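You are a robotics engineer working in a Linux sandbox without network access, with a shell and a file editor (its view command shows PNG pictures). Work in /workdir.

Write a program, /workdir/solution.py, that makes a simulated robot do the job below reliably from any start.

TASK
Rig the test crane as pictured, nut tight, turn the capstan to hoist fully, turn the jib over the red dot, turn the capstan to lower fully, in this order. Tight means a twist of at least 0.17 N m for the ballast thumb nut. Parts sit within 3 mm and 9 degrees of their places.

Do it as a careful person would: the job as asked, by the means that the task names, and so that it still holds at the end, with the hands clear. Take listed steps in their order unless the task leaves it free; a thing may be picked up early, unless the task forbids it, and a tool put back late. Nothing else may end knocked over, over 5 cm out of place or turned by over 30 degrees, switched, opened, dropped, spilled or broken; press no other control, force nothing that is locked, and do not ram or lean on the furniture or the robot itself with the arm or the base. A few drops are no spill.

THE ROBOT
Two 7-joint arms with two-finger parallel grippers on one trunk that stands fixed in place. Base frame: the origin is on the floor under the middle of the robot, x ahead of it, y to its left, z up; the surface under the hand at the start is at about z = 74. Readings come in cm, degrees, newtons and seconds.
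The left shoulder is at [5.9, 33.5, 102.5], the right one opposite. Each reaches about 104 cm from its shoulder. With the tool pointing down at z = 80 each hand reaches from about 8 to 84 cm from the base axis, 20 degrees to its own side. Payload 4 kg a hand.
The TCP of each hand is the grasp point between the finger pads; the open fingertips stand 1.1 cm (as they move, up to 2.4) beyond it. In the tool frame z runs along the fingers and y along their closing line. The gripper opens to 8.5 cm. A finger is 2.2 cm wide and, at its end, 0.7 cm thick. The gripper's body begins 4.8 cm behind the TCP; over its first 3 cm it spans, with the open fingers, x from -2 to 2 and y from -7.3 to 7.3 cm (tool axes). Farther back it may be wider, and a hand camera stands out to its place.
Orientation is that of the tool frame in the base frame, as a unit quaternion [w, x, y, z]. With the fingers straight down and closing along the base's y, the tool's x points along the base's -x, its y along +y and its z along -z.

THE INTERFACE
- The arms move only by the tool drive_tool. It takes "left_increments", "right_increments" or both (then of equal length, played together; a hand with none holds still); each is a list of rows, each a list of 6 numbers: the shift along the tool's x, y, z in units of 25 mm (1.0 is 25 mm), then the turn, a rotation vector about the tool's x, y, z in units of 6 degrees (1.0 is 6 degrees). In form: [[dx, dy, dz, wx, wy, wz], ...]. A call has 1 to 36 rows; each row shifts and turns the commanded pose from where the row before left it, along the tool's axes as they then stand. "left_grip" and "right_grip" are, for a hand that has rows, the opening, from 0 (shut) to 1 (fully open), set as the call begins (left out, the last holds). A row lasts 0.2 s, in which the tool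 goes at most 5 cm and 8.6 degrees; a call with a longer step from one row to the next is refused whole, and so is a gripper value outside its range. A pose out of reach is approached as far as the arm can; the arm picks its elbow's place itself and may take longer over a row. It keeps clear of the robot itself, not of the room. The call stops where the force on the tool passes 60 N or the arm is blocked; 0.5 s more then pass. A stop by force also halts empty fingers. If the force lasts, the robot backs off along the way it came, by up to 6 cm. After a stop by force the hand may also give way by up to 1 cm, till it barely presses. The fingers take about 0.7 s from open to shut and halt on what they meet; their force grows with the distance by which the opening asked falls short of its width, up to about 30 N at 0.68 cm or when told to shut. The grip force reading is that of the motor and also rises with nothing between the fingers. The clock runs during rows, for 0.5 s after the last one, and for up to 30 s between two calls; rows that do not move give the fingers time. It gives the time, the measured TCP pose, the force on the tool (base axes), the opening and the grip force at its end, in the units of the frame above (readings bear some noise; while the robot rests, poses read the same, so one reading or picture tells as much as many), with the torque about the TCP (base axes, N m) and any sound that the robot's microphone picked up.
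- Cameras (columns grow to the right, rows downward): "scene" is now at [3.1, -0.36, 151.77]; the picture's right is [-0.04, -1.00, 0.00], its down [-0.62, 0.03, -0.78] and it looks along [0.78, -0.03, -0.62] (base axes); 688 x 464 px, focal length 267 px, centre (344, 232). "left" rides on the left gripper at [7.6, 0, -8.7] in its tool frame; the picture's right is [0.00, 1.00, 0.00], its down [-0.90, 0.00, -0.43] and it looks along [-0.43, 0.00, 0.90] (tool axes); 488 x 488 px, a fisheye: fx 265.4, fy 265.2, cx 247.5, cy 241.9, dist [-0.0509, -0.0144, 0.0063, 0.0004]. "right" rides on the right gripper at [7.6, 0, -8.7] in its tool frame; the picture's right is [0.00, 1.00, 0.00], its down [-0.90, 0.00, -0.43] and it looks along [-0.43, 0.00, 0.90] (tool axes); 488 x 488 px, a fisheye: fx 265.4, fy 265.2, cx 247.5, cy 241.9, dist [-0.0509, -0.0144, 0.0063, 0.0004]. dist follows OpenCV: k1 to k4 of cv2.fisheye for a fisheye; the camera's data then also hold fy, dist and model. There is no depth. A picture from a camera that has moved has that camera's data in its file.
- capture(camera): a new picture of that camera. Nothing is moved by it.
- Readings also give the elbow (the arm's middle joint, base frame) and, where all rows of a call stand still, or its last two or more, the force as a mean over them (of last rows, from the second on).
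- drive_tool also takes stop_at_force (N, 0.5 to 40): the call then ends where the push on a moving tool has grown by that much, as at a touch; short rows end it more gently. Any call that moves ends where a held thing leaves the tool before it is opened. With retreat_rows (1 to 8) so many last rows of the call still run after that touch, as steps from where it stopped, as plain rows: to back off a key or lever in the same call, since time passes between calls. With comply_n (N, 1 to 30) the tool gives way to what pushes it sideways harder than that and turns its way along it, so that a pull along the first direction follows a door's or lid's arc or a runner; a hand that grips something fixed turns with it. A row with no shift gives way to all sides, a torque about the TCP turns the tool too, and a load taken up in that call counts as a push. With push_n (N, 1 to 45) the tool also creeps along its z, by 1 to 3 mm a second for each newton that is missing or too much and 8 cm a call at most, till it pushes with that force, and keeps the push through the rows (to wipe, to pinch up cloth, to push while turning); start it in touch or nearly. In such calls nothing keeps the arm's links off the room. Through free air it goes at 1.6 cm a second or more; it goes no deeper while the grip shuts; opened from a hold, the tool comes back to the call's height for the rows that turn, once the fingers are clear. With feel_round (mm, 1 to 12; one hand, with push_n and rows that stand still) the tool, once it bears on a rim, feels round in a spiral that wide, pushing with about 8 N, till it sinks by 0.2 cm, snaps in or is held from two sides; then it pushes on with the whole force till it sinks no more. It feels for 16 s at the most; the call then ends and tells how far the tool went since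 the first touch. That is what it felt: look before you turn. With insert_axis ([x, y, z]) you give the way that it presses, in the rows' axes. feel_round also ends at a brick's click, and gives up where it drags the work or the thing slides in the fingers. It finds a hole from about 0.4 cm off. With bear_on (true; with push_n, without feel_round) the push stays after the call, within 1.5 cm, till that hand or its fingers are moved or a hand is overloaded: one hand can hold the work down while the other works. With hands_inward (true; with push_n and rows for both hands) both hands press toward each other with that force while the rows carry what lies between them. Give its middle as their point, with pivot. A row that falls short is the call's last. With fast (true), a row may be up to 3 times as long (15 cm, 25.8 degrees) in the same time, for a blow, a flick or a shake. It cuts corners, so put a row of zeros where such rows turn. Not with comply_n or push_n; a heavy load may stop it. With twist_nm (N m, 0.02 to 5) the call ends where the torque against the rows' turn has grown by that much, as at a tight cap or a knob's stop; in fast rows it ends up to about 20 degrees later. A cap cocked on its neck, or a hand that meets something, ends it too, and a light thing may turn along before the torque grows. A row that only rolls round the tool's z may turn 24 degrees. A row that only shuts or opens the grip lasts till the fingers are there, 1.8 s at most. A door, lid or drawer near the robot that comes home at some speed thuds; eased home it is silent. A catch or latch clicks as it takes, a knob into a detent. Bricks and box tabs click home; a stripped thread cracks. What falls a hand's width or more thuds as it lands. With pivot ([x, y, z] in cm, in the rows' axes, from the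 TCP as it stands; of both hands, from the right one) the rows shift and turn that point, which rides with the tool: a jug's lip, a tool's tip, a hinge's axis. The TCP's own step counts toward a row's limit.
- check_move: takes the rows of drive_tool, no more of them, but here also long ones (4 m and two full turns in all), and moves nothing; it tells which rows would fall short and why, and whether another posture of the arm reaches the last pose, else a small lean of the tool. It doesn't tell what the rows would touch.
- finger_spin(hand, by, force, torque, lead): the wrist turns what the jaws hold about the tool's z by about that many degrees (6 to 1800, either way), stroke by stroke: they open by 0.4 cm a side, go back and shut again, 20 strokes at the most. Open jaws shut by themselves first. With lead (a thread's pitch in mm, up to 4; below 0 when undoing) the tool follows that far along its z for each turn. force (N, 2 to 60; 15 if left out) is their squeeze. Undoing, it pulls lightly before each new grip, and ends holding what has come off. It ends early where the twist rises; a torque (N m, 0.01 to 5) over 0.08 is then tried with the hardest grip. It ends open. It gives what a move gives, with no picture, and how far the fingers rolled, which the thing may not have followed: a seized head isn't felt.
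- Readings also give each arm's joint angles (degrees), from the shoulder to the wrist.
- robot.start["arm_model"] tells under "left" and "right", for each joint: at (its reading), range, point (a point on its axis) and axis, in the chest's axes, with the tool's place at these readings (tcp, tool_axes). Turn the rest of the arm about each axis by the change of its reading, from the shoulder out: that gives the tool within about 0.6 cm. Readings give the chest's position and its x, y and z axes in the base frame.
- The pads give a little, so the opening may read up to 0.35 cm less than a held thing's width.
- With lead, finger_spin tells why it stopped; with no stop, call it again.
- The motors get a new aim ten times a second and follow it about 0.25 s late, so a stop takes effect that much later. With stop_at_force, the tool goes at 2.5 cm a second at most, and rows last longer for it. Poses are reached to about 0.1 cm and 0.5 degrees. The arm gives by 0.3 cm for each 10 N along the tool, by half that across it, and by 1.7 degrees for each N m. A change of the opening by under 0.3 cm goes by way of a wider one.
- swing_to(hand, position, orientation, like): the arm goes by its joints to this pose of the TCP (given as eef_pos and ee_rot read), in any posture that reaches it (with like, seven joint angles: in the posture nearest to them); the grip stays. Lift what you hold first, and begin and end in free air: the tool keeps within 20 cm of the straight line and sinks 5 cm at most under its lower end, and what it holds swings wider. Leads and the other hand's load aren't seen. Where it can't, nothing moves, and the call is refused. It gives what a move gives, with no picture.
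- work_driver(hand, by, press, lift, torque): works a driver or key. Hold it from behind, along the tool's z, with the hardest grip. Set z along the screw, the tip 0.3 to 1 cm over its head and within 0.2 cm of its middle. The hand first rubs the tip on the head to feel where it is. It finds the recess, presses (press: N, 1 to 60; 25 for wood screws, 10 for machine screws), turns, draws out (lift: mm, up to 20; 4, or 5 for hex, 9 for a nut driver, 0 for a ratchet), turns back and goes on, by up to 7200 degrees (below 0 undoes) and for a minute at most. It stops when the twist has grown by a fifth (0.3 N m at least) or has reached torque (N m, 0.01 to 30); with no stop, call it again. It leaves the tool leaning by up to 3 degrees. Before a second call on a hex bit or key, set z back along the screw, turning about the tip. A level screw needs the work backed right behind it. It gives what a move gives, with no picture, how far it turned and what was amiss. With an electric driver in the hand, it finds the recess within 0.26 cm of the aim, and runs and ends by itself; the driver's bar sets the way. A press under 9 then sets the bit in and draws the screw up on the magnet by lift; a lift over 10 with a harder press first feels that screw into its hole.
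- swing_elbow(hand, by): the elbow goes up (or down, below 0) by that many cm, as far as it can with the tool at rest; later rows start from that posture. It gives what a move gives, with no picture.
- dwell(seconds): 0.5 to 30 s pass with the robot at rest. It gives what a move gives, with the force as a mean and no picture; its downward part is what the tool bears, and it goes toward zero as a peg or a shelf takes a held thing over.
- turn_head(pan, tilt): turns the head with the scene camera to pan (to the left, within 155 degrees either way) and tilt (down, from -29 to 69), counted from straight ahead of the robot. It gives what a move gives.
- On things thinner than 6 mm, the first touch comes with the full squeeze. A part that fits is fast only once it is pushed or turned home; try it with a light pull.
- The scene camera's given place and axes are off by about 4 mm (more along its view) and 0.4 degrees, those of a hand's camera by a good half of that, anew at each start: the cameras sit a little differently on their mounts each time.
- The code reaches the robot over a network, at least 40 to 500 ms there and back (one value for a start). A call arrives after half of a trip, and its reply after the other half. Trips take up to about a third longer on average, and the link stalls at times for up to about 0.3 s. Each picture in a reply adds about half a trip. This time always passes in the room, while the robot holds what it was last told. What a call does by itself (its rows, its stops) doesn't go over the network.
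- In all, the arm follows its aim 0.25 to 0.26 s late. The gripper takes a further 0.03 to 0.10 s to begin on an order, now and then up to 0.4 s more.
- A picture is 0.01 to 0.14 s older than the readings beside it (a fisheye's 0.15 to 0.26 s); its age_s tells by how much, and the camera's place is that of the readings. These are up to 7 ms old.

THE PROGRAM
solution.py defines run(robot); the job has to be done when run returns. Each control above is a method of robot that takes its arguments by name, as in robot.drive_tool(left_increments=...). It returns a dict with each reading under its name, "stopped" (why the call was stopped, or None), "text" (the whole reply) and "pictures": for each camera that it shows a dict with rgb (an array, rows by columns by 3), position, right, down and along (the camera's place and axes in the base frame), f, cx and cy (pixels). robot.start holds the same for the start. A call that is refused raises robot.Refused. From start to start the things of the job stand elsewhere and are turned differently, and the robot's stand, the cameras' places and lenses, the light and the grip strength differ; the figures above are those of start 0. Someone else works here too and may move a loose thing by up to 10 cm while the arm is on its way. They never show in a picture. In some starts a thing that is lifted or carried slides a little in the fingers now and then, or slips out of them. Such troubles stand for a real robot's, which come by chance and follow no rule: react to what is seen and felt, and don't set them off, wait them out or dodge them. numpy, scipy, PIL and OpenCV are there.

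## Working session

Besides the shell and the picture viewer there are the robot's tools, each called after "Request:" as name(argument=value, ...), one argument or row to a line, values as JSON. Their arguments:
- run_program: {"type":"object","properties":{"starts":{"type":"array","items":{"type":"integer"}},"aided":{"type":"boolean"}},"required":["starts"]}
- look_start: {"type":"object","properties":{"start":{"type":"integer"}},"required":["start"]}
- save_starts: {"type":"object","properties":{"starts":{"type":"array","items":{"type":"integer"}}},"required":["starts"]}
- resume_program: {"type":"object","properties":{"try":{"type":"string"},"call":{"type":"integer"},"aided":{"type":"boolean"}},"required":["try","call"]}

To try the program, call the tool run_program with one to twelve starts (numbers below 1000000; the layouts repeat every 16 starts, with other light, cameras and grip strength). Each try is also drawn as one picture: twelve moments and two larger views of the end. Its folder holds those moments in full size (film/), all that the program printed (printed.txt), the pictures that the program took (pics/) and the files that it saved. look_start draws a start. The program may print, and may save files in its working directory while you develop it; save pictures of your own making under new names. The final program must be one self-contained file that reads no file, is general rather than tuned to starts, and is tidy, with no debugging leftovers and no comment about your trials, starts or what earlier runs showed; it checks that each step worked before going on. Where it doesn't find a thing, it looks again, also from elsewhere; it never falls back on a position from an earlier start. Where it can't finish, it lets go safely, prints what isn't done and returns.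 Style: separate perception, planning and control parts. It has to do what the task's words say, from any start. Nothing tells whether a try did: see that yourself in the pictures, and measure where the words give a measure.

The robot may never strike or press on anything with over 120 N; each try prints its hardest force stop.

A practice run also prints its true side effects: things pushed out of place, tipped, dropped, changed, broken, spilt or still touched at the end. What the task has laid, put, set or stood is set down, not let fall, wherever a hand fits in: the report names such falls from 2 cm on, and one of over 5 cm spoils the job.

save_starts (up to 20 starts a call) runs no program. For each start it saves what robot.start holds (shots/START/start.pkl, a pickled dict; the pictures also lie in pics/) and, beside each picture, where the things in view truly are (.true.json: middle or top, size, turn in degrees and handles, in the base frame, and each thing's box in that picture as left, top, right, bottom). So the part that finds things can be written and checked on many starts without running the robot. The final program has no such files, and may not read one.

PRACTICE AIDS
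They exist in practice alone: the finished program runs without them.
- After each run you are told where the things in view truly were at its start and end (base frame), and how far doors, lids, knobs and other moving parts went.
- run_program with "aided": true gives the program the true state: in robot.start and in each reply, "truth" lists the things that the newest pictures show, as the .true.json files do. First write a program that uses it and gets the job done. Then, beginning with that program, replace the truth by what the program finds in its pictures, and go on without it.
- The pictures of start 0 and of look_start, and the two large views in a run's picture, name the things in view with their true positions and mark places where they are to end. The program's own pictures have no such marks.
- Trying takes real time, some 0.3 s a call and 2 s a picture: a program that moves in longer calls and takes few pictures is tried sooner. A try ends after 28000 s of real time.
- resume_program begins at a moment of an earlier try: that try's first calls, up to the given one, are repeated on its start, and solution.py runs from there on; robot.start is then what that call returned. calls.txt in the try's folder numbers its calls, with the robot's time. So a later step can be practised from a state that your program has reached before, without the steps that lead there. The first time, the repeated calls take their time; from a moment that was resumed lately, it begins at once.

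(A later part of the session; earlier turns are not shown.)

```bash
cd /workdir; ls; ls src dev runs; cat src/a_geometry.py src/b_shapes.py
```

```text
dev
pics
runs
shots
solution.py
src
start0
tab.py
dev:
arm0.py
base.py
cal_core.py
cal_crane.py
cal_parts.py
e1.py
e2.py
e3.py
e4.py
e5.py
geo.py

runs:
002_start1
003_start0
004_start0
005_start0
006_start0
007_start10
007_start11
007_start13
007_start2
007_start4
007_start7
007_start8
007_start9

src:
a_geometry.py
b_shapes.py
import itertools
from dataclasses import dataclass, field

import cv2
import numpy as np
from scipy import ndimage
from scipy.spatial.transform import Rotation

# =============================================================================
# Geometry. Lengths are in cm, angles in degrees, poses are 4 x 4 matrices.
# =============================================================================

X, Y, Z = np.eye(3)


def unit(v):
    v = np.asarray(v, float)
    return v / (np.linalg.norm(v, axis=-1, keepdims=True) + 1e-12)


def wrap(angle, period=360.0):
    return (angle + period / 2) % period - period / 2


def turn(rotvec):
    return Rotation.from_rotvec(np.asarray(rotvec, float), degrees=True).as_matrix()


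def rotvec_of(rotation):
    return Rotation.from_matrix(rotation[:3, :3]).as_rotvec(degrees=True)


def angle_between(a, b):
    return float(np.degrees(np.arccos(np.clip(unit(a) @ unit(b), -1, 1))))


def turn_onto(a, b):
    """The shortest turn that takes direction a to direction b."""
    axis = np.cross(a, b)
    if np.linalg.norm(axis) < 1e-9:
        axis = np.cross(a, X if abs(unit(a)[0]) < 0.9 else Y)
    return turn(unit(axis) * angle_between(a, b))


def pose(position=(0, 0, 0), rotation=None):
    result = np.eye(4)
    result[:3, 3] = position
    if rotation is not None:
        result[:3, :3] = rotation
    return result


def inverse(frame):
    return pose(-frame[:3, :3].T @ frame[:3, 3], frame[:3, :3].T)


def apply(frame, points):
    return np.asarray(points, float) @ frame[:3, :3].T + frame[:3, 3]


def nudged(frame, change):
    """The frame shifted by change[:3] and turned about its origin by change[3:]."""
    return pose(frame[:3, 3] + change[:3], turn(change[3:]) @ frame[:3, :3])


def shifted(frame, offset):
    return pose(frame[:3, 3] + offset, frame[:3, :3])


def difference(frame, reference):
    """The change that nudges the reference into the frame."""
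    return np.r_[frame[:3, 3] - reference[:3, 3], rotvec_of(frame[:3, :3] @ reference[:3, :3].T)]


def heading(vector):
    return float(np.degrees(np.arctan2(vector[1], vector[0])))


def steps(low, high, spacing):
    """Middles of equal pieces, each about as long as the spacing."""
    count = max(1, round(abs(high - low) / spacing))
    return low + (np.arange(count) + 0.5) * (high - low) / count


# =============================================================================
# Shapes of the things: solids, their outlines and their coloured surfaces.
# =============================================================================


@dataclass
class Box:
    low: tuple
    high: tuple
    colour: str = ""
    outlined: bool = True

    def blocks(self, origin, offsets):
        """Where along origin + t * offset each ray enters the box (inf if never)."""
        with np.errstate(divide="ignore", invalid="ignore"):
            a = (np.array(self.low) - origin) / offsets
            b = (np.array(self.high) - origin) / offsets
        enter, leave = np.minimum(a, b).max(-1), np.maximum(a, b).min(-1)
        return np.where((enter < leave) & (leave > 0), enter, np.inf)

    def edges(self, eye, spacing):
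        """Rows of point, tangent and the normals of the two faces that meet there."""
        bounds, rows = np.array([self.low, self.high], float), []
        for axis, i, j in itertools.product(range(3), range(2), range(2)):
            a, b = (axis + 1) % 3, (axis + 2) % 3
            along = steps(bounds[0, axis] + 0.1, bounds[1, axis] - 0.1, spacing)
            row = np.zeros((len(along), 4, 3))
            row[:, 0, axis], row[:, 0, a], row[:, 0, b] = along, bounds[i, a], bounds[j, b]
            row[:, 1, axis], row[:, 2, a], row[:, 3, b] = 1, 2 * i - 1, 2 * j - 1
            rows.append(row)
        return np.concatenate(rows)

    def surface(self, spacing):
        """Rows of point and normal."""
        bounds, rows = np.array([self.low, self.high], float), []
        for axis, side in itertools.product(range(3), range(2)):
            a, b = (axis + 1) % 3, (axis + 2) % 3
            u, v = np.meshgrid(steps(*bounds[:, a], spacing), steps(*bounds[:, b], spacing))
            row = np.zeros((u.size, 2, 3))
            row[:, 0, a], row[:, 0, b], row[:, 0, axis] = u.ravel(), v.ravel(), bounds[side, axis]
            row[:, 1, axis] = 2 * side - 1
            rows.append(row)
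        return np.concatenate(rows)

    def corners(self):
        return np.array(list(itertools.product(*zip(self.low, self.high))), float)

    def contains(self, points, margin=0.0):
        return ((points > np.array(self.low) - margin) & (points < np.array(self.high) + margin)).all(-1)


@dataclass
class Cylinder:
    """An upright cylinder."""
    x: float
    y: float
    bottom: float
    top: float
    radius: float
    colour: str = ""
    outlined: bool = True

    def ring(self, count):
        angles = np.arange(count) * 2 * np.pi / count
        return np.stack([np.cos(angles), np.sin(angles), 0 * angles], -1)

    def blocks(self, origin, offsets):
        start, flat = origin[:2] - (self.x, self.y), offsets[:, :2]
        a, b = (flat ** 2).sum(-1) + 1e-12, flat @ start
        square = b * b - a * (start @ start - self.radius ** 2)
        root = np.sqrt(np.maximum(square, 0))
        with np.errstate(divide="ignore", invalid="ignore"):
            low, high = (self.bottom - origin[2]) / offsets[:, 2], (self.top - origin[2]) / offsets[:, 2]
        enter = np.maximum((-b - root) / a, np.minimum(low, high))
        leave = np.minimum((-b + root) / a, np.maximum(low, high))
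        return np.where((square > 0) & (enter < leave) & (leave > 0), enter, np.inf)

    def edges(self, eye, spacing):
        out, rows = self.ring(max(10, round(6.3 * self.radius / spacing))), []
        for z, normal in ((self.bottom, -Z), (self.top, Z)):
            points = (self.x, self.y, z) + self.radius * out
            rows.append(np.stack([points, np.cross(Z, out), out, 0 * out + normal], 1))
        toward = eye - (self.x, self.y, 0)
        half = np.degrees(np.arccos(min(1.0, self.radius / (np.hypot(*toward[:2]) + 1e-9))))
        heights = steps(self.bottom + 0.05, self.top - 0.05, spacing)[:, None] * Z
        for side in (-1, 1):
            out = turn(Z * (heading(toward) + side * half))[:, 0]
            lean = 0.05 * side * np.cross(Z, out)
            points = (self.x, self.y, 0) + self.radius * out + heights
            rows.append(np.stack(np.broadcast_arrays(points, Z, out + lean, out - lean), 1))
        return np.concatenate(rows)

    def surface(self, spacing):
        out, rows = self.ring(max(6, round(6.3 * self.radius / spacing))), []
        for z in steps(self.bottom, self.top, spacing):
            rows.append(np.stack([(self.x, self.y, z) + self.radius * out, out], 1))
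        for radius in steps(0, self.radius, spacing):
            out = self.ring(max(3, round(6.3 * radius / spacing)))
            for z, normal in ((self.bottom, -Z), (self.top, Z)):
                rows.append(np.stack([(self.x, self.y, z) + radius * out, 0 * out + normal], 1))
        return np.concatenate(rows)

    def corners(self):
        rim = self.radius * self.ring(24)
        return np.concatenate([rim + (self.x, self.y, z) for z in (self.bottom, self.top)])

    def contains(self, points, margin=0.0):
        radial = np.hypot(points[..., 0] - self.x, points[..., 1] - self.y)
        return ((radial < self.radius + margin) & (points[..., 2] > self.bottom - margin)
                & (points[..., 2] < self.top + margin))
```

```bash
cd /workdir; cat dev/arm0.py dev/e4.py dev/e5.py
```

```text
import pickle, time
DOWN=np.diag([-1.,1,-1])
SH={'left':np.array([5.9,33.5,102.5]),'right':np.array([5.9,-33.5,102.5])}
def tool(p,yaw,tilt=(0,0,0)): return pose(p,turn(tilt)@turn(Z*yaw)@DOWN)
def tip(w): return min(2.39,1.07+np.sqrt(5.715**2-(w/2-.49)**2)-4.304)
class Bot:
    def __init__(s,robot):
        s.r=robot; s.last=robot.start; s.arms={h:Arm(s,h) for h in SH}; s.truth=robot.start.get('truth')
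class Arm:
    def __init__(s,b,h):
        s.b=b;s.h=h;s.aim=s.now()
    def now(s):
        q=s.b.last[s.h+'_ee_rot'];return pose(s.b.last[s.h+'_eef_pos'],Rotation.from_quat(list(q[1:])+[q[0]]).as_matrix())
    def split(s,T):
        sw=turn_onto(-Z,T[:3,2]);yaw=heading(-(sw.T@T[:3,0]));az=heading(T[:3,3]-SH[s.h])
        mid=az+(168 if s.h=='left' else -168)
        return np.r_[T[:3,3],rotvec_of(sw),mid+wrap(yaw-mid)]
    def rows(s,Ts,step=4.5,rstep=8.0):
        out=[];cur=s.aim
        for T in Ts:
            a,b=s.split(cur),s.split(T)
            n=max(1,int(np.ceil(max(np.linalg.norm((b-a)[:3])/step,(np.linalg.norm((b-a)[3:]))/rstep))))
            for i in range(1,n+1):
                c=a+(b-a)*i/n;N=tool(c[:3],c[6],c[3:6]);d=inverse(cur)@N
                out.append([float(v) for v in np.r_[d[:3,3]/2.5,rotvec_of(d)/6]]);cur=N
        return out
    def show(s,tag,T=None):
        L=s.b.last;h=s.h;N=s.now()
        extra=[l for l in L['text'].split('\n') if not l.startswith(('left_','right_','chest','head pan','clock','left joints','right joints','truth'))]
        print('%.1f'%L['clock'],h[0],tag,N[:3,3].round(2),'err',difference(N,T if T is not None else s.aim).round(2).tolist(),'F',L[h+'_contact_force'],'M',L[h+'_wrist_torque'],'w',L[h+'_gripper_width'],'j7',L[h+'_joint angles'][6],'|'.join(extra)[:400])
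    def drive(s,rows,width=None,**k):
        for i in range(0,len(rows),36):
            a={s.h+'_increments':rows[i:i+36]}
            if width is not None: a[s.h+'_grip']=float(np.clip(width/8.5,0,1))
            s.b.last=s.b.r.drive_tool(**a,**k)
            if s.b.last['stopped']: break
        return s.b.last
    def go(s,*Ts,width=None,step=4.5,rstep=8,hold=0,tag='go',**k):
        s.aim=s.now()
        s.drive(s.rows(Ts,step,rstep)+[[0]*6]*hold,width,**k)
        s.aim=Ts[-1]; s.show(tag)
        if s.b.last['stopped'] or np.linalg.norm(s.now()[:3,3]-s.aim[:3,3])>.8: s.aim=s.now()
        return s.b.last['stopped']
    def settle(s,T,tol=.04,n=5):
        for i in range(n):
            e=difference(T,s.now())
            if np.linalg.norm(e[:2])<tol and np.linalg.norm(e[3:])<.6: break
            s.go(nudged(s.now(),e*np.array([1,1,0,1,1,1])*.8),tag='settle')
        s.show('settled',T)
    def grip(s,width):
        s.drive([[0]*6],width); s.show('grip')
    def push(s,n,rows=3,**k):
        s.drive([[0]*6]*rows,push_n=n,**k); s.show('push %s %s'%(n,k)); s.aim=s.now()
    def snap(s,name):
        r=s.b.r.capture(camera=s.h);d=dict(r['pictures'][s.h]);d['tool']=s.now();d['width']=s.b.last[s.h+'_gripper_width'];d['truth']=r.get('truth');s.b.truth=r.get('truth')
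        pickle.dump(d,open(name+'.pkl','wb'));return d
def up(T,d): return shifted(T,Z*d)

def both(b,TL,TR):
    L,R=b.arms['left'],b.arms['right'];L.aim=L.now();R.aim=R.now()
    a,c=L.rows(TL),R.rows(TR);n=max(len(a),len(c));a+=[[0]*6]*(n-len(a));c+=[[0]*6]*(n-len(c))
    b.last=b.r.drive_tool(left_increments=a,right_increments=c)
def thing(b,name,near):
    t=b.truth['things'] if isinstance(b.truth,dict) else b.truth
    c=[x for x in t if x['name']==name]
    x=min(c,key=lambda x:np.linalg.norm(np.array(x['centre'][:2])-near[:2]));print('   truth',{k:v for k,v in x.items() if k in('name','centre','yaw','tilt')});return x
CR=pose((62.5,-17.5,80.68),turn(Z*-90))
STAGE=np.array([42.5,-5,74.0])
# name, where, yaw of the closing line, base z, width, clearance, target (u,v,z), tool yaw at the crane, lead-in
JOBS=[('ballast slab',(70.3,23.1),-77,74.6,3.0,.2,(-9,0,0),-180,4.4),
('ballast slab',(61.4,22.7),-125,74.6,3.0,.2,(-9,0,1.2),-180,3.2),
('ballast slab',(78.9,13.3),43,74.5,3.0,.25,(-9,0,2.4),-180,2.0),
('ballast thumb nut',(54.7,16.5),0,74.6,2.4,.35,(-9,0,3.6),-90,.8),
('engine hood',(77.4,23.6),-2,74.6,4.95,.7,(2.0,3.8,0),-180,.75),
('exhaust stack',(67.6,17.0),0,74.6,1.28,1.0,(3.25,3.8,2.45),-180,.75),
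('crane cab',(54.3,23.8),-95,74.6,3.6,1.5,(2.7,-3.7,0),0,.75),
('capstan knob',(50.2,8.2),0,74.0,3.0,.25,(-3.4,0,3.3),-90,.85)]
def relay(b,k):
    L,R=b.arms['left'],b.arms['right']
    name,xy,close,z0,w,cl,tg,ty,lead=JOBS[k]
    yaw=min([close-90+180*i for i in range(-2,4) if 20<close-90+180*i<300],key=lambda y:abs(y-(180 if k==2 else 90)))
    G=tool((*xy,z0+cl+tip(w)),yaw)
    if k in(2,4):
        ax=G[:3,1]*np.sign(G[1,1]); a=-14
        c=np.array([*xy,z0+.6+(.4 if k==2 else .9)]);Rr=turn(ax*a)@G[:3,:3]
        if k==4: Rr=turn(Y*-0)@G[:3,:3]
        if k==2:
            Rr=turn(Y*-10)@G[:3,:3]
        G=pose(c-Rr[:,2]*(tip(w)-(.55 if k==2 else .8)),Rr)
    L.go(up(G,7),width=w+2.2,hold=1); L.snap('L%d_over'%k)
    L.go(G,step=3); L.grip(0); L.go(up(G,5)); L.snap('L%d_held'%k)
    part=pose((*xy,z0),turn(Z*close)); 
    if k==2: part=pose((*xy,z0),turn(Y*10)@turn(Z*close))
    H=inverse(G)@part
    S=pose(STAGE,turn(Z*-90))@inverse(H)
    if name in('ballast thumb nut','exhaust stack','capstan knob'): S=tool((*STAGE[:2],G[2,3]-z0+74),90)
    L.go(up(S,3)); L.go(up(S,-.6),step=.4,stop_at_force=3); L.grip(w+1.8)
    L.go(up(L.aim,8),tool((48,28,95),L.split(L.aim)[6]))
def pick(b,k):
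    L,R=b.arms['left'],b.arms['right']
    name,xy,close,z0,w,cl,tg,ty,lead=JOBS[k]
    G=tool((*STAGE[:2],74+cl+tip(w)),ty)
    R.go(up(G,14),up(G,4),width=w+2.2,hold=1); R.snap('R%d_over'%k)
    t=thing(b,name,STAGE)
    dy=wrap(t['yaw']+90,180) if name in('ballast slab','engine hood','crane cab') else 0
    G=tool((*t['centre'][:2],74+cl+tip(w)),ty+dy)
    R.go(G,step=2); R.settle(G); R.grip(0); off=R.now()[:3,3]-G[:3,3]; R.go(up(G,14)); R.snap('R%d_held'%k)
    T=tool(apply(CR,tg)+Z*(cl+tip(w)+off[2]),ty)
    R.go(up(T,lead+4),up(T,lead+.4),hold=1); R.settle(T); R.snap('R%d_hover'%k); thing(b,name,T[:3,3])
    return T
def insert(b,k,T):
    R=b.arms['right'];name,xy,close,z0,w,cl,tg,ty,lead=JOBS[k]
    for i in range(3):
        goal=R.aim.copy();goal[2,3]=T[2,3]-.4
        R.go(goal,step=.3,stop_at_force=5); R.show('vs target',T)
        if R.now()[2,3]-T[2,3]<.3: break
        R.snap('R%d_stuck%d'%(k,i)); thing(b,name,T[:3,3])
        R.push(12,feel_round=3); R.show('vs target',T)
        if R.now()[2,3]-T[2,3]<.3: break
def release(b,k):
    R=b.arms['right'];name,xy,close,z0,w,cl,tg,ty,lead=JOBS[k]
    R.grip(w+1.2); R.go(up(R.aim,lead+3),hold=1); R.snap('R%d_done'%k); thing(b,name,R.aim[:3,3])
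    R.go(up(R.aim,3),tool((48,-24,96),-150))
def run(robot):
    b=Bot(robot);L,R=b.arms['left'],b.arms['right']
    R.go(tool((46,-24,104),-150))
    for k in range(3):
        relay(b,k);T=pick(b,k);insert(b,k,T);release(b,k)
    relay(b,3);T=pick(b,3)
def run(robot):
    b=Bot(robot);L,R=b.arms['left'],b.arms['right']
    t=b.truth['things'] if isinstance(b.truth,dict) else b.truth
    px,py,_=[x for x in t if x['name']=='jib'][0]['pivot']
    l,r=L.now(),R.now();l[2,3]=max(l[2,3],106);r[2,3]=max(r[2,3],106)
    both(b,[l,tool((34,44,104),25)],[r,tool((34,-42,104),-25)])
    b.last=robot.turn_head(pan=0,tilt=48)
    s=robot.capture(camera='scene');d=dict(s['pictures']['scene']);d['truth']=s['truth'];pickle.dump(d,open('scene.pkl','wb'))
    R.go(tool((px-14,py+4,100),-10),tool((px-9,py+6,91),-10,Y*-15));R.snap('c0')
    R.go(tool((px-3,py+9,91),-50));R.snap('c1')
    R.go(tool((px,py+3,89),-90));R.snap('c2')
    R.go(tool((px+2,py+5.5,91),-170));R.snap('c3')
    R.go(tool((px-10,py+6,96),-150),tool((38,-32,96),-120))
    k=0
    for x,y,p in[(-9,44,0),(-9,27,0),(2,20,-10),(10,28,-22),(10,44,-22),(2,40,-5)]:
        L.go(tool((px+x,py+y,91),5,Y*p));L.snap('s%d'%k);k+=1
```

```bash
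cd /workdir; cat dev/geo.py dev/cal_core.py dev/cal_crane.py dev/cal_parts.py
```

```text
import numpy as np, cv2, pickle
from PIL import Image
def load(p): return pickle.load(open(p,'rb'))
def axes(c):
    M=np.array([c['right'],c['down'],c['along']],float)
    u,_,v=np.linalg.svd(M); return u@v
def project(c,P):
    P=np.asarray(P,float); q=(P-c['position'])@axes(c).T
    if c.get('model')=='fisheye':
        r=np.hypot(q[...,0],q[...,1])+1e-12; th=np.arctan2(r,q[...,2]); k=c['dist']; t2=th*th
        d=th*(1+t2*(k[0]+t2*(k[1]+t2*(k[2]+t2*k[3]))))/r
        return np.stack([c['f']*d*q[...,0]+c['cx'],c['fy']*d*q[...,1]+c['cy']],-1)
    return np.stack([c['f']*q[...,0]/q[...,2]+c['cx'],c['f']*q[...,1]/q[...,2]+c['cy']],-1)
def ray(c,uv):
    uv=np.asarray(uv,float); x=(uv[...,0]-c['cx'])/c['f']; y=(uv[...,1]-c['cy'])/c.get('fy',c['f'])
    if c.get('model')=='fisheye':
        d=np.hypot(x,y)+1e-12; th=d.copy(); k=c['dist']
        for _ in range(12):
            t2=th*th; th=d/(1+t2*(k[0]+t2*(k[1]+t2*(k[2]+t2*k[3]))))
        q=np.stack([np.sin(th)*x/d,np.sin(th)*y/d,np.cos(th)],-1)
    else:
        q=np.stack([x,y,np.ones_like(x)],-1); q/=np.linalg.norm(q,axis=-1,keepdims=True)
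    return q@axes(c)
def onz(c,uv,z):
    d=ray(c,uv); return c['position']+d*((z-c['position'][2])/d[...,2])[...,None]
def tri(cs,uvs):
    A=np.zeros((3,3));b=np.zeros(3)
    for c,uv in zip(cs,uvs):
        d=ray(c,uv);M=np.eye(3)-np.outer(d,d);A+=M;b+=M@c['position']
    P=np.linalg.solve(A,b)
    return P,[float(np.linalg.norm(project(c,P)-uv)) for c,uv in zip(cs,uvs)]
def sample(c,P,interp=cv2.INTER_CUBIC):
    uv=project(c,P).astype(np.float32)
    return cv2.remap(c['rgb'],uv[...,0],uv[...,1],interp)
def ortho(c,cx,cy,z,half,n=600,grid=1.0,hy=None):
    """top view: x up, y left"""
    hy=hy or half; m=int(n*hy/half)
    xs=cx+half-(np.arange(n)+.5)*2*half/n; ys=cy+hy-(np.arange(m)+.5)*2*hy/m
    X,Y=np.meshgrid(xs,ys,indexing='ij')
    im=sample(c,np.stack([X,Y,np.full_like(X,z)],-1)).copy()
    if grid:
        for x in np.arange(np.ceil((cx-half)/grid)*grid,cx+half,grid):
            r=int((cx+half-x)*n/2/half); cv2.line(im,(0,r),(12,r),(255,0,255),1); cv2.putText(im,'%g'%round(x,2),(13,r+4),0,.4,(255,0,255),1)
            for y in np.arange(np.ceil((cy-hy)/grid)*grid,cy+hy,grid):
                cc=int((cy+hy-y)*n/2/half); cv2.circle(im,(cc,r),1,(255,0,255),-1)
        for y in np.arange(np.ceil((cy-hy)/grid)*grid,cy+hy,grid):
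            cc=int((cy+hy-y)*n/2/half); cv2.line(im,(cc,0),(cc,12),(255,0,255),1); cv2.putText(im,'%g'%round(y,2),(cc-10,24),0,.4,(255,0,255),1)
    return im
def look(c,T,half,n=500,up=(0,0,1)):
    """pinhole view toward T, half = half width in cm at T"""
    T=np.array(T,float); a=T-c['position']; a/=np.linalg.norm(a)
    r=np.cross(a,up); r/=np.linalg.norm(r); d=np.cross(a,r)
    s=(np.arange(n)+.5)/n*2*half-half
    P=T+s[None,:,None]*r+s[:,None,None]*d
    return sample(c,P)
def sheet(ims,cols,path='pics/a.png',labels=None):
    h=max(i.shape[0] for i in ims);w=max(i.shape[1] for i in ims);rows=-(-len(ims)//cols)
    W=np.zeros((rows*h,cols*w,3),np.uint8)
    for k,i in enumerate(ims):
        i=np.ascontiguousarray(i).copy()
        if labels: cv2.putText(i,str(labels[k]),(4,i.shape[0]-6),0,.5,(255,0,255),1)
        W[k//cols*h:k//cols*h+i.shape[0],k%cols*w:k%cols*w+i.shape[1]]=i
    Image.fromarray(W).save(path)
exec(open('/workdir/src/a_geometry.py').read()); exec(open('/workdir/src/b_shapes.py').read())
import sys; sys.path.insert(0,'/workdir/dev')
import geo, pickle
from scipy.optimize import least_squares
def cam_frame(c):
    return pose(c['position'],geo.axes(c).T)
def proj(c,F,P):
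    d=dict(c); d['position']=F[:3,3]; d['right'],d['down'],d['along']=F[:3,:3].T
    return geo.project(d,P)
def tip(w): return min(2.39,1.07+np.sqrt(5.715**2-(w/2-.49)**2)-4.304)
def finger_boxes(w):
    t=tip(w);B=[Box((-4,-9,-14),(2.6,9,-4.4))]
    for s in(-1,1):
        for x,y0,y1,z0,z1 in[(1.2,-.05,.9,-4,.08),(1.2,0,1.7,-4,-1.6),(1.9,-.3,3.2,-8,-3.3)]:
            ys=sorted([s*(w/2+y0),s*(w/2+y1)]); B.append(Box((-x,ys[0],t+z0),(x,ys[1],t+z1)))
    return B
NOM=pose((7.6,0,-8.7),np.array([[0,1,0],[-.9026,0,-.4304],[-.4304,0,.9026]]).T)
def find_edges(img,uv,n,R):
    s=np.arange(-R-1,R+1.01,.5); t=np.stack([-n[:,1],n[:,0]],-1)
    prof=0
    for o in(-1,0,1):
        q=(uv+o*t)[:,None]+s[None,:,None]*n[:,None]
        prof=prof+cv2.remap(img,q[...,0].astype('f4'),q[...,1].astype('f4'),cv2.INTER_CUBIC)/3
    g=np.linalg.norm(ndimage.gaussian_filter1d(prof,1.0,axis=1,order=1,mode='nearest'),axis=-1)*2
    peak=(g[:,1:-1]>=g[:,:-2])&(g[:,1:-1]>g[:,2:])
    sc=np.where(peak,g[:,1:-1]*np.exp(-.5*(s[1:-1]/R)**2*2),0)
    i=sc.argmax(1)+1;k=np.arange(len(i));a,b,c=g[k,i-1],g[k,i],g[k,i+1]
    return s[i]+.5*.5*(a-c)/(a-2*b+c-1e-9),np.where(sc.max(1)>0,b,0)
def calibrate(views,build,x0,free,sig,frames,ranges=(6,4,3,2,2),spacing=.25,gamma=1.0,width=8.5,show=None,verbose=True,sel=None,zoom=None):
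    """x: dict of params; mount corr m0..m5; frames(x,i)-> model pose for view i; build(x)->solids"""
    x=dict(x0)
    imgs=[(v['rgb'].astype('f4')/255)**gamma for v in views]
    def camF(x,v):
        m=np.array([x['m%d'%i] for i in range(6)]); return cam_frame(v)@pose(m[:3],turn(m[3:]))
    for R in ranges:
        obs=[]; ref=build(x)
        def rows_of(x,i):
            v=views[i];F=camF(x,v);M=frames(x,i);eye=apply(inverse(M),F[:3,3]);S=build(x);out=[]
            for s,s0 in zip(S,ref):
                if not s.outlined: continue
                if isinstance(s,Box):
                    r=s0.edges(eye,spacing); lo0,hi0,lo,hi=map(np.array,(s0.low,s0.high,s.low,s.high))
                    r[:,0]=lo+(r[:,0]-lo0)/(hi0-lo0+1e-12)*(hi-lo)
                else:
                    r=s0.edges(eye,spacing)
                    r[:,0,:2]=(r[:,0,:2]-(s0.x,s0.y))*s.radius/s0.radius+(s.x,s.y)
                    r[:,0,2]=s.bottom+(r[:,0,2]-s0.bottom)/(s0.top-s0.bottom+1e-12)*(s.top-s.bottom)
                out.append(r)
            return np.concatenate(out),F,M,eye,S
        for i,v in enumerate(views):
            r,F,M,eye,S=rows_of(x,i);P=r[:,0];d=unit(eye-P)
            f1,f2=(r[:,2]*d).sum(1),(r[:,3]*d).sum(1)
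            ok=(np.maximum(f1,f2)>0)&((np.minimum(f1,f2)<0)|(np.minimum(f1,f2)>.25))
            Q=P+.06*d
            own=np.concatenate([np.full(len(s.edges(eye,spacing)),k) for k,s in enumerate(ref) if s.outlined])
            for k,s in enumerate(S): ok&=(s.blocks(eye,Q-eye)>1)|(own==k)
            T=F@inverse(NOM);W=apply(M,P);Pt=apply(inverse(T),W);e=NOM[:3,3]
            for b in finger_boxes(v.get('width',width)): ok&=b.blocks(e,Pt-e)>1
            if sel: ok&=sel(r,f1,f2,x)
            uv=proj(v,F,W);t=unit(proj(v,F,apply(M,P+.01*r[:,1]))-uv);n=np.stack([-t[:,1],t[:,0]],-1)
            ok&=(np.hypot(*(uv-244).T)<255)&(uv>4).all(1)&(uv<483).all(1)
            if not ok.any(): obs.append((np.zeros(0,int),uv[:0],n[:0],np.zeros(0)));continue
            off,g=find_edges(imgs[i],uv[ok],n[ok],R);good=g>.008
            idx=np.where(ok)[0][good]
            obs.append((idx,uv[idx]+off[good,None]*n[idx],n[idx],np.minimum(g[good]/.04,1)))
        def res(p):
            y=dict(x);y.update(zip(free,p));out=[]
            for i,v in enumerate(views):
                r,F,M,eye,S=rows_of(y,i);idx,q,n,w=obs[i]
                out.append(((proj(v,F,apply(M,r[idx,0]))-q)*n).sum(1)*w)
            return out,y
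        p=np.array([x[k] for k in free]);p0=np.array([x0[k] for k in free]);sg=np.array([sig.get(k,.3) for k in free])
        r0=np.concatenate(res(p)[0]);J=np.stack([(np.concatenate(res(p+1e-3*e)[0])-r0)/1e-3 for e in np.eye(len(p))],1)
        dp=np.zeros(len(p))
        for it in range(15):
            r=r0+J@dp;w=1/(1+(r/(R/6))**2)/.5**2
            H=J.T@(J*w[:,None])+np.diag(1/sg**2);dp=np.linalg.solve(H,-J.T@(w*r0)-(p-p0)/sg**2)
        out,x=res(p+dp)
    sd=np.sqrt(np.diag(np.linalg.inv(H)))
    if verbose:
        print('median res per view',[round(float(np.median(abs(o))),2) if len(o) else None for o in out])
        print({k:round(float(x[k]),3) for k in free})
    if show:
        ims=[]
        for i in show:
            v=views[i];r,F,M,eye,S=rows_of(x,i);idx,q,n,w=obs[i];uv=proj(v,F,apply(M,r[idx,0]))
            c=(uv.min(0)+uv.max(0))/2;h=(uv.max(0)-uv.min(0)).max()/2+8;N=zoom or 640;k=N/2/h
            A=np.array([[k,0,N/2-k*c[0]],[0,k,N/2-k*c[1]]]);im=cv2.warpAffine(v['rgb'],A,(N,N),flags=cv2.INTER_CUBIC)
            for a in uv: cv2.circle(im,tuple(int(t) for t in np.round((a*k+A[:,2])*8)),10,(255,0,255),-1,cv2.LINE_AA,3)
            ims.append(im)
        geo.sheet(ims,3 if not zoom else 1920//zoom)
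    return x
import re
exec(open('/workdir/dev/cal_core.py').read())
views=[geo.load(f'runs/005_start0/r{n}.pkl') for n in range(15)]
x0=dict(px=62.5,py=-17.5,pz=80.7,yaw=-90,u0=-10.7,u1=4.9,hw=5.1,th=.4,hu0=.2,hu1=3.85,hv0=3.1,hv1=4.5,hh=.7,cu0=1.6,cu1=3.85,cv0=-4.5,cv1=-3.1,ch=.7,
 ku=-3.4,kv=0,kr=1.8,kz=2.57,kz0=2.3,cr=.7,cz=3.3,sr=.3,sz=4.1,pu=-9,pv=2,pr=.22,ph=3.4,tr=.28,tz=4.4,**{'m%d'%i:0 for i in range(6)})
def build(x):
    g=lambda s:[x[k] for k in s.split()]
    return [Box((x['u0'],-x['hw'],-x['th']),(x['u1'],x['hw'],0)),Box(g('hu0 hv0')+[0],g('hu1 hv1 hh')),Box(g('cu0 cv0')+[0],g('cu1 cv1 ch')),
     Cylinder(*g('ku kv kz0 kz kr')),Cylinder(x['ku'],0,0,2.2,1.85,outlined=False),Cylinder(*g('ku kv kz cz cr')),Cylinder(*g('ku kv cz sz sr')),
     Cylinder(x['pu'],x['pv'],0,x['ph'],x['pr']),Cylinder(x['pu'],-x['pv'],0,x['ph'],x['pr']),Cylinder(x['pu'],0,0,x['tz'],x['tr']),
     Box((1,-1.4,0),(4,1.4,3),outlined=False),Box((3,-1.3,2),(6,1.3,6),outlined=False),Box((5,-1.3,4),(9,1.3,10),outlined=False)]
fr=lambda x,i:pose((x['px'],x['py'],x['pz']),turn(Z*x['yaw']))
sig={'m3':.5,'m4':.5,'m5':.5,'yaw':1}
x=calibrate(views,build,x0,['m%d'%i for i in range(6)]+['px','py','pz','yaw'],sig,fr,ranges=(6,4,3))
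free=[k for k in x0 if k not in('ku','kv')]
for gm in (1.0,):
  x1=calibrate(views,build,x,free,sig,fr,ranges=(4,3,2,2),show=[4,8,11,13,14,3],gamma=gm)

for l in open('runs/005_start0/printed.txt'):
    m=re.match(r'r(\d+) \[(.*?)\]',l)
    if m:
        v=views[int(m[1])];T=cam_frame(v)@inverse(NOM);d=T[:3,3]-np.array(m[2].split(),float)
        print(m[1],'base',d.round(2),'tool',(T[:3,:3].T@d).round(2))
exec(open('/workdir/dev/cal_core.py').read())
L=lambda n:geo.load(f'runs/004_start0/{n}.pkl')
def fix(v):
    v['position']=v['position']-np.array([.07,.09,.09]);return v
src=open('dev/cal_crane.py').read()
exec(src[src.index('x0=dict'):src.index('x=calibrate')])
x0.update({'u0': -10.641, 'u1': 4.941, 'hw': 5.155, 'th': 0.482,'kz':2.56,'kz0':2.5,'hu0':.12,'cu0':1.53,'cv0':-4.36,'cv1':-3.0,'pu':-8.98,'ph':3.48})
x=calibrate([fix(L(n)) for n in ['k0','k1','k2','k3','k4']],build,x0,['m%d'%i for i in range(6)]+['pz'],sig,fr,ranges=(6,4,3,2))
m={'m%d'%i:x['m%d'%i] for i in range(6)}
fr=lambda x,i:pose((x['px'],x['py'],x['pz']),turn(Z*x['yaw']))
sig={'yaw':2}
ims=[]
def go(names,build,x0,fixed=()):
    x0={**x0,**m};V=[fix(L(n)) for n in names]
    x=calibrate(V,build,x0,['px','py','yaw'],sig,fr,ranges=(5,3),spacing=.15,verbose=False)
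    x=calibrate(V,build,x,[k for k in x0 if k not in m and k not in fixed],sig,fr,ranges=(3,2,2),spacing=.15,show=[0,1,2],zoom=320)
    ims.append(np.array(geo.Image.open('pics/a.png'))[:,:960])
go(['hood0','hood1','hood2'],lambda x:[Box((-x['a'],-x['b'],0),(x['a'],x['b'],x['h'])),Cylinder(x['u'],x['v'],x['h'],x['t'],x['r']),Box((x['l0'],-x['lv'],x['h']),(x['l1'],x['lv'],x['h']+.01))],dict(px=77.4,py=23.6,pz=74.6,yaw=-2,a=2.5,b=1.3,h=2.5,u=1.3,v=0,t=3.2,r=.25,l0=-2.05,l1=-.35,lv=.9),('pz',))
go(['cab0','cab1','cab2','nut2','k0'],lambda x:[Box((-x['a'],-x['b'],0),(x['a'],x['b'],x['h'])),Box((x['r0'],-x['rb'],x['h']),(x['r1'],x['rb'],x['t'])),Box((x['l0'],-x['lv'],x['t']),(x['l1'],x['lv'],x['t']+.01)),Box((x['w0'],-x['b']-.02,x['wz0']),(x['w1'],x['b']+.02,x['wz1']))],dict(px=54.3,py=23.8,pz=74.6,yaw=-95,a=1.8,b=1.25,h=3.7,r0=-1.95,r1=1.95,rb=1.35,t=3.9,l0=.55,l1=1.65,lv=.9,w0=-.2,w1=1.5,wz0=1.9,wz1=3.4),('pz',))
go(['nut0','nut1','nut2'],lambda x:[Cylinder(0,0,x['z0'],x['h'],x['r']),Cylinder(0,0,x['h'],x['h']+.005,x['hr'])],dict(px=54.7,py=16.5,pz=74.6,yaw=0,z0=.4,h=1.5,r=1.2,hr=.28),('pz','yaw'))
go(['knob0','knob1','knob2'],lambda x:[Cylinder(0,0,0,x['h'],x['r'])],dict(px=50.2,py=8.2,pz=74.0,yaw=0,h=1.8,r=1.48),('pz','yaw'))
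go(['stack0','stack1','stack2'],lambda x:[Cylinder(0,0,0,x['h'],x['r']),Cylinder(0,0,x['h2'],x['t'],x['r2'])],dict(px=67.6,py=17,pz=74.6,yaw=0,h=2.6,r=.64,h2=2.85,t=3.8,r2=.28),('pz','yaw'))
go(['cab0','cab1','stack1','cab2','stack0','stack2','nut0','k0'],lambda x:[Box((-x['a'],-x['b'],0),(x['a'],x['b'],x['h']))]+[Cylinder(0,v,x['h'],x['h']+.005,r) for v,r in[(0,x['r']),(x['v'],x['r2']),(-x['v'],x['r2'])]],dict(px=61.4,py=22.7,pz=74.6,yaw=-125,a=1.5,b=2.9,h=1.2,r=.33,r2=.28,v=2),('pz',))
geo.sheet(ims,2)
```

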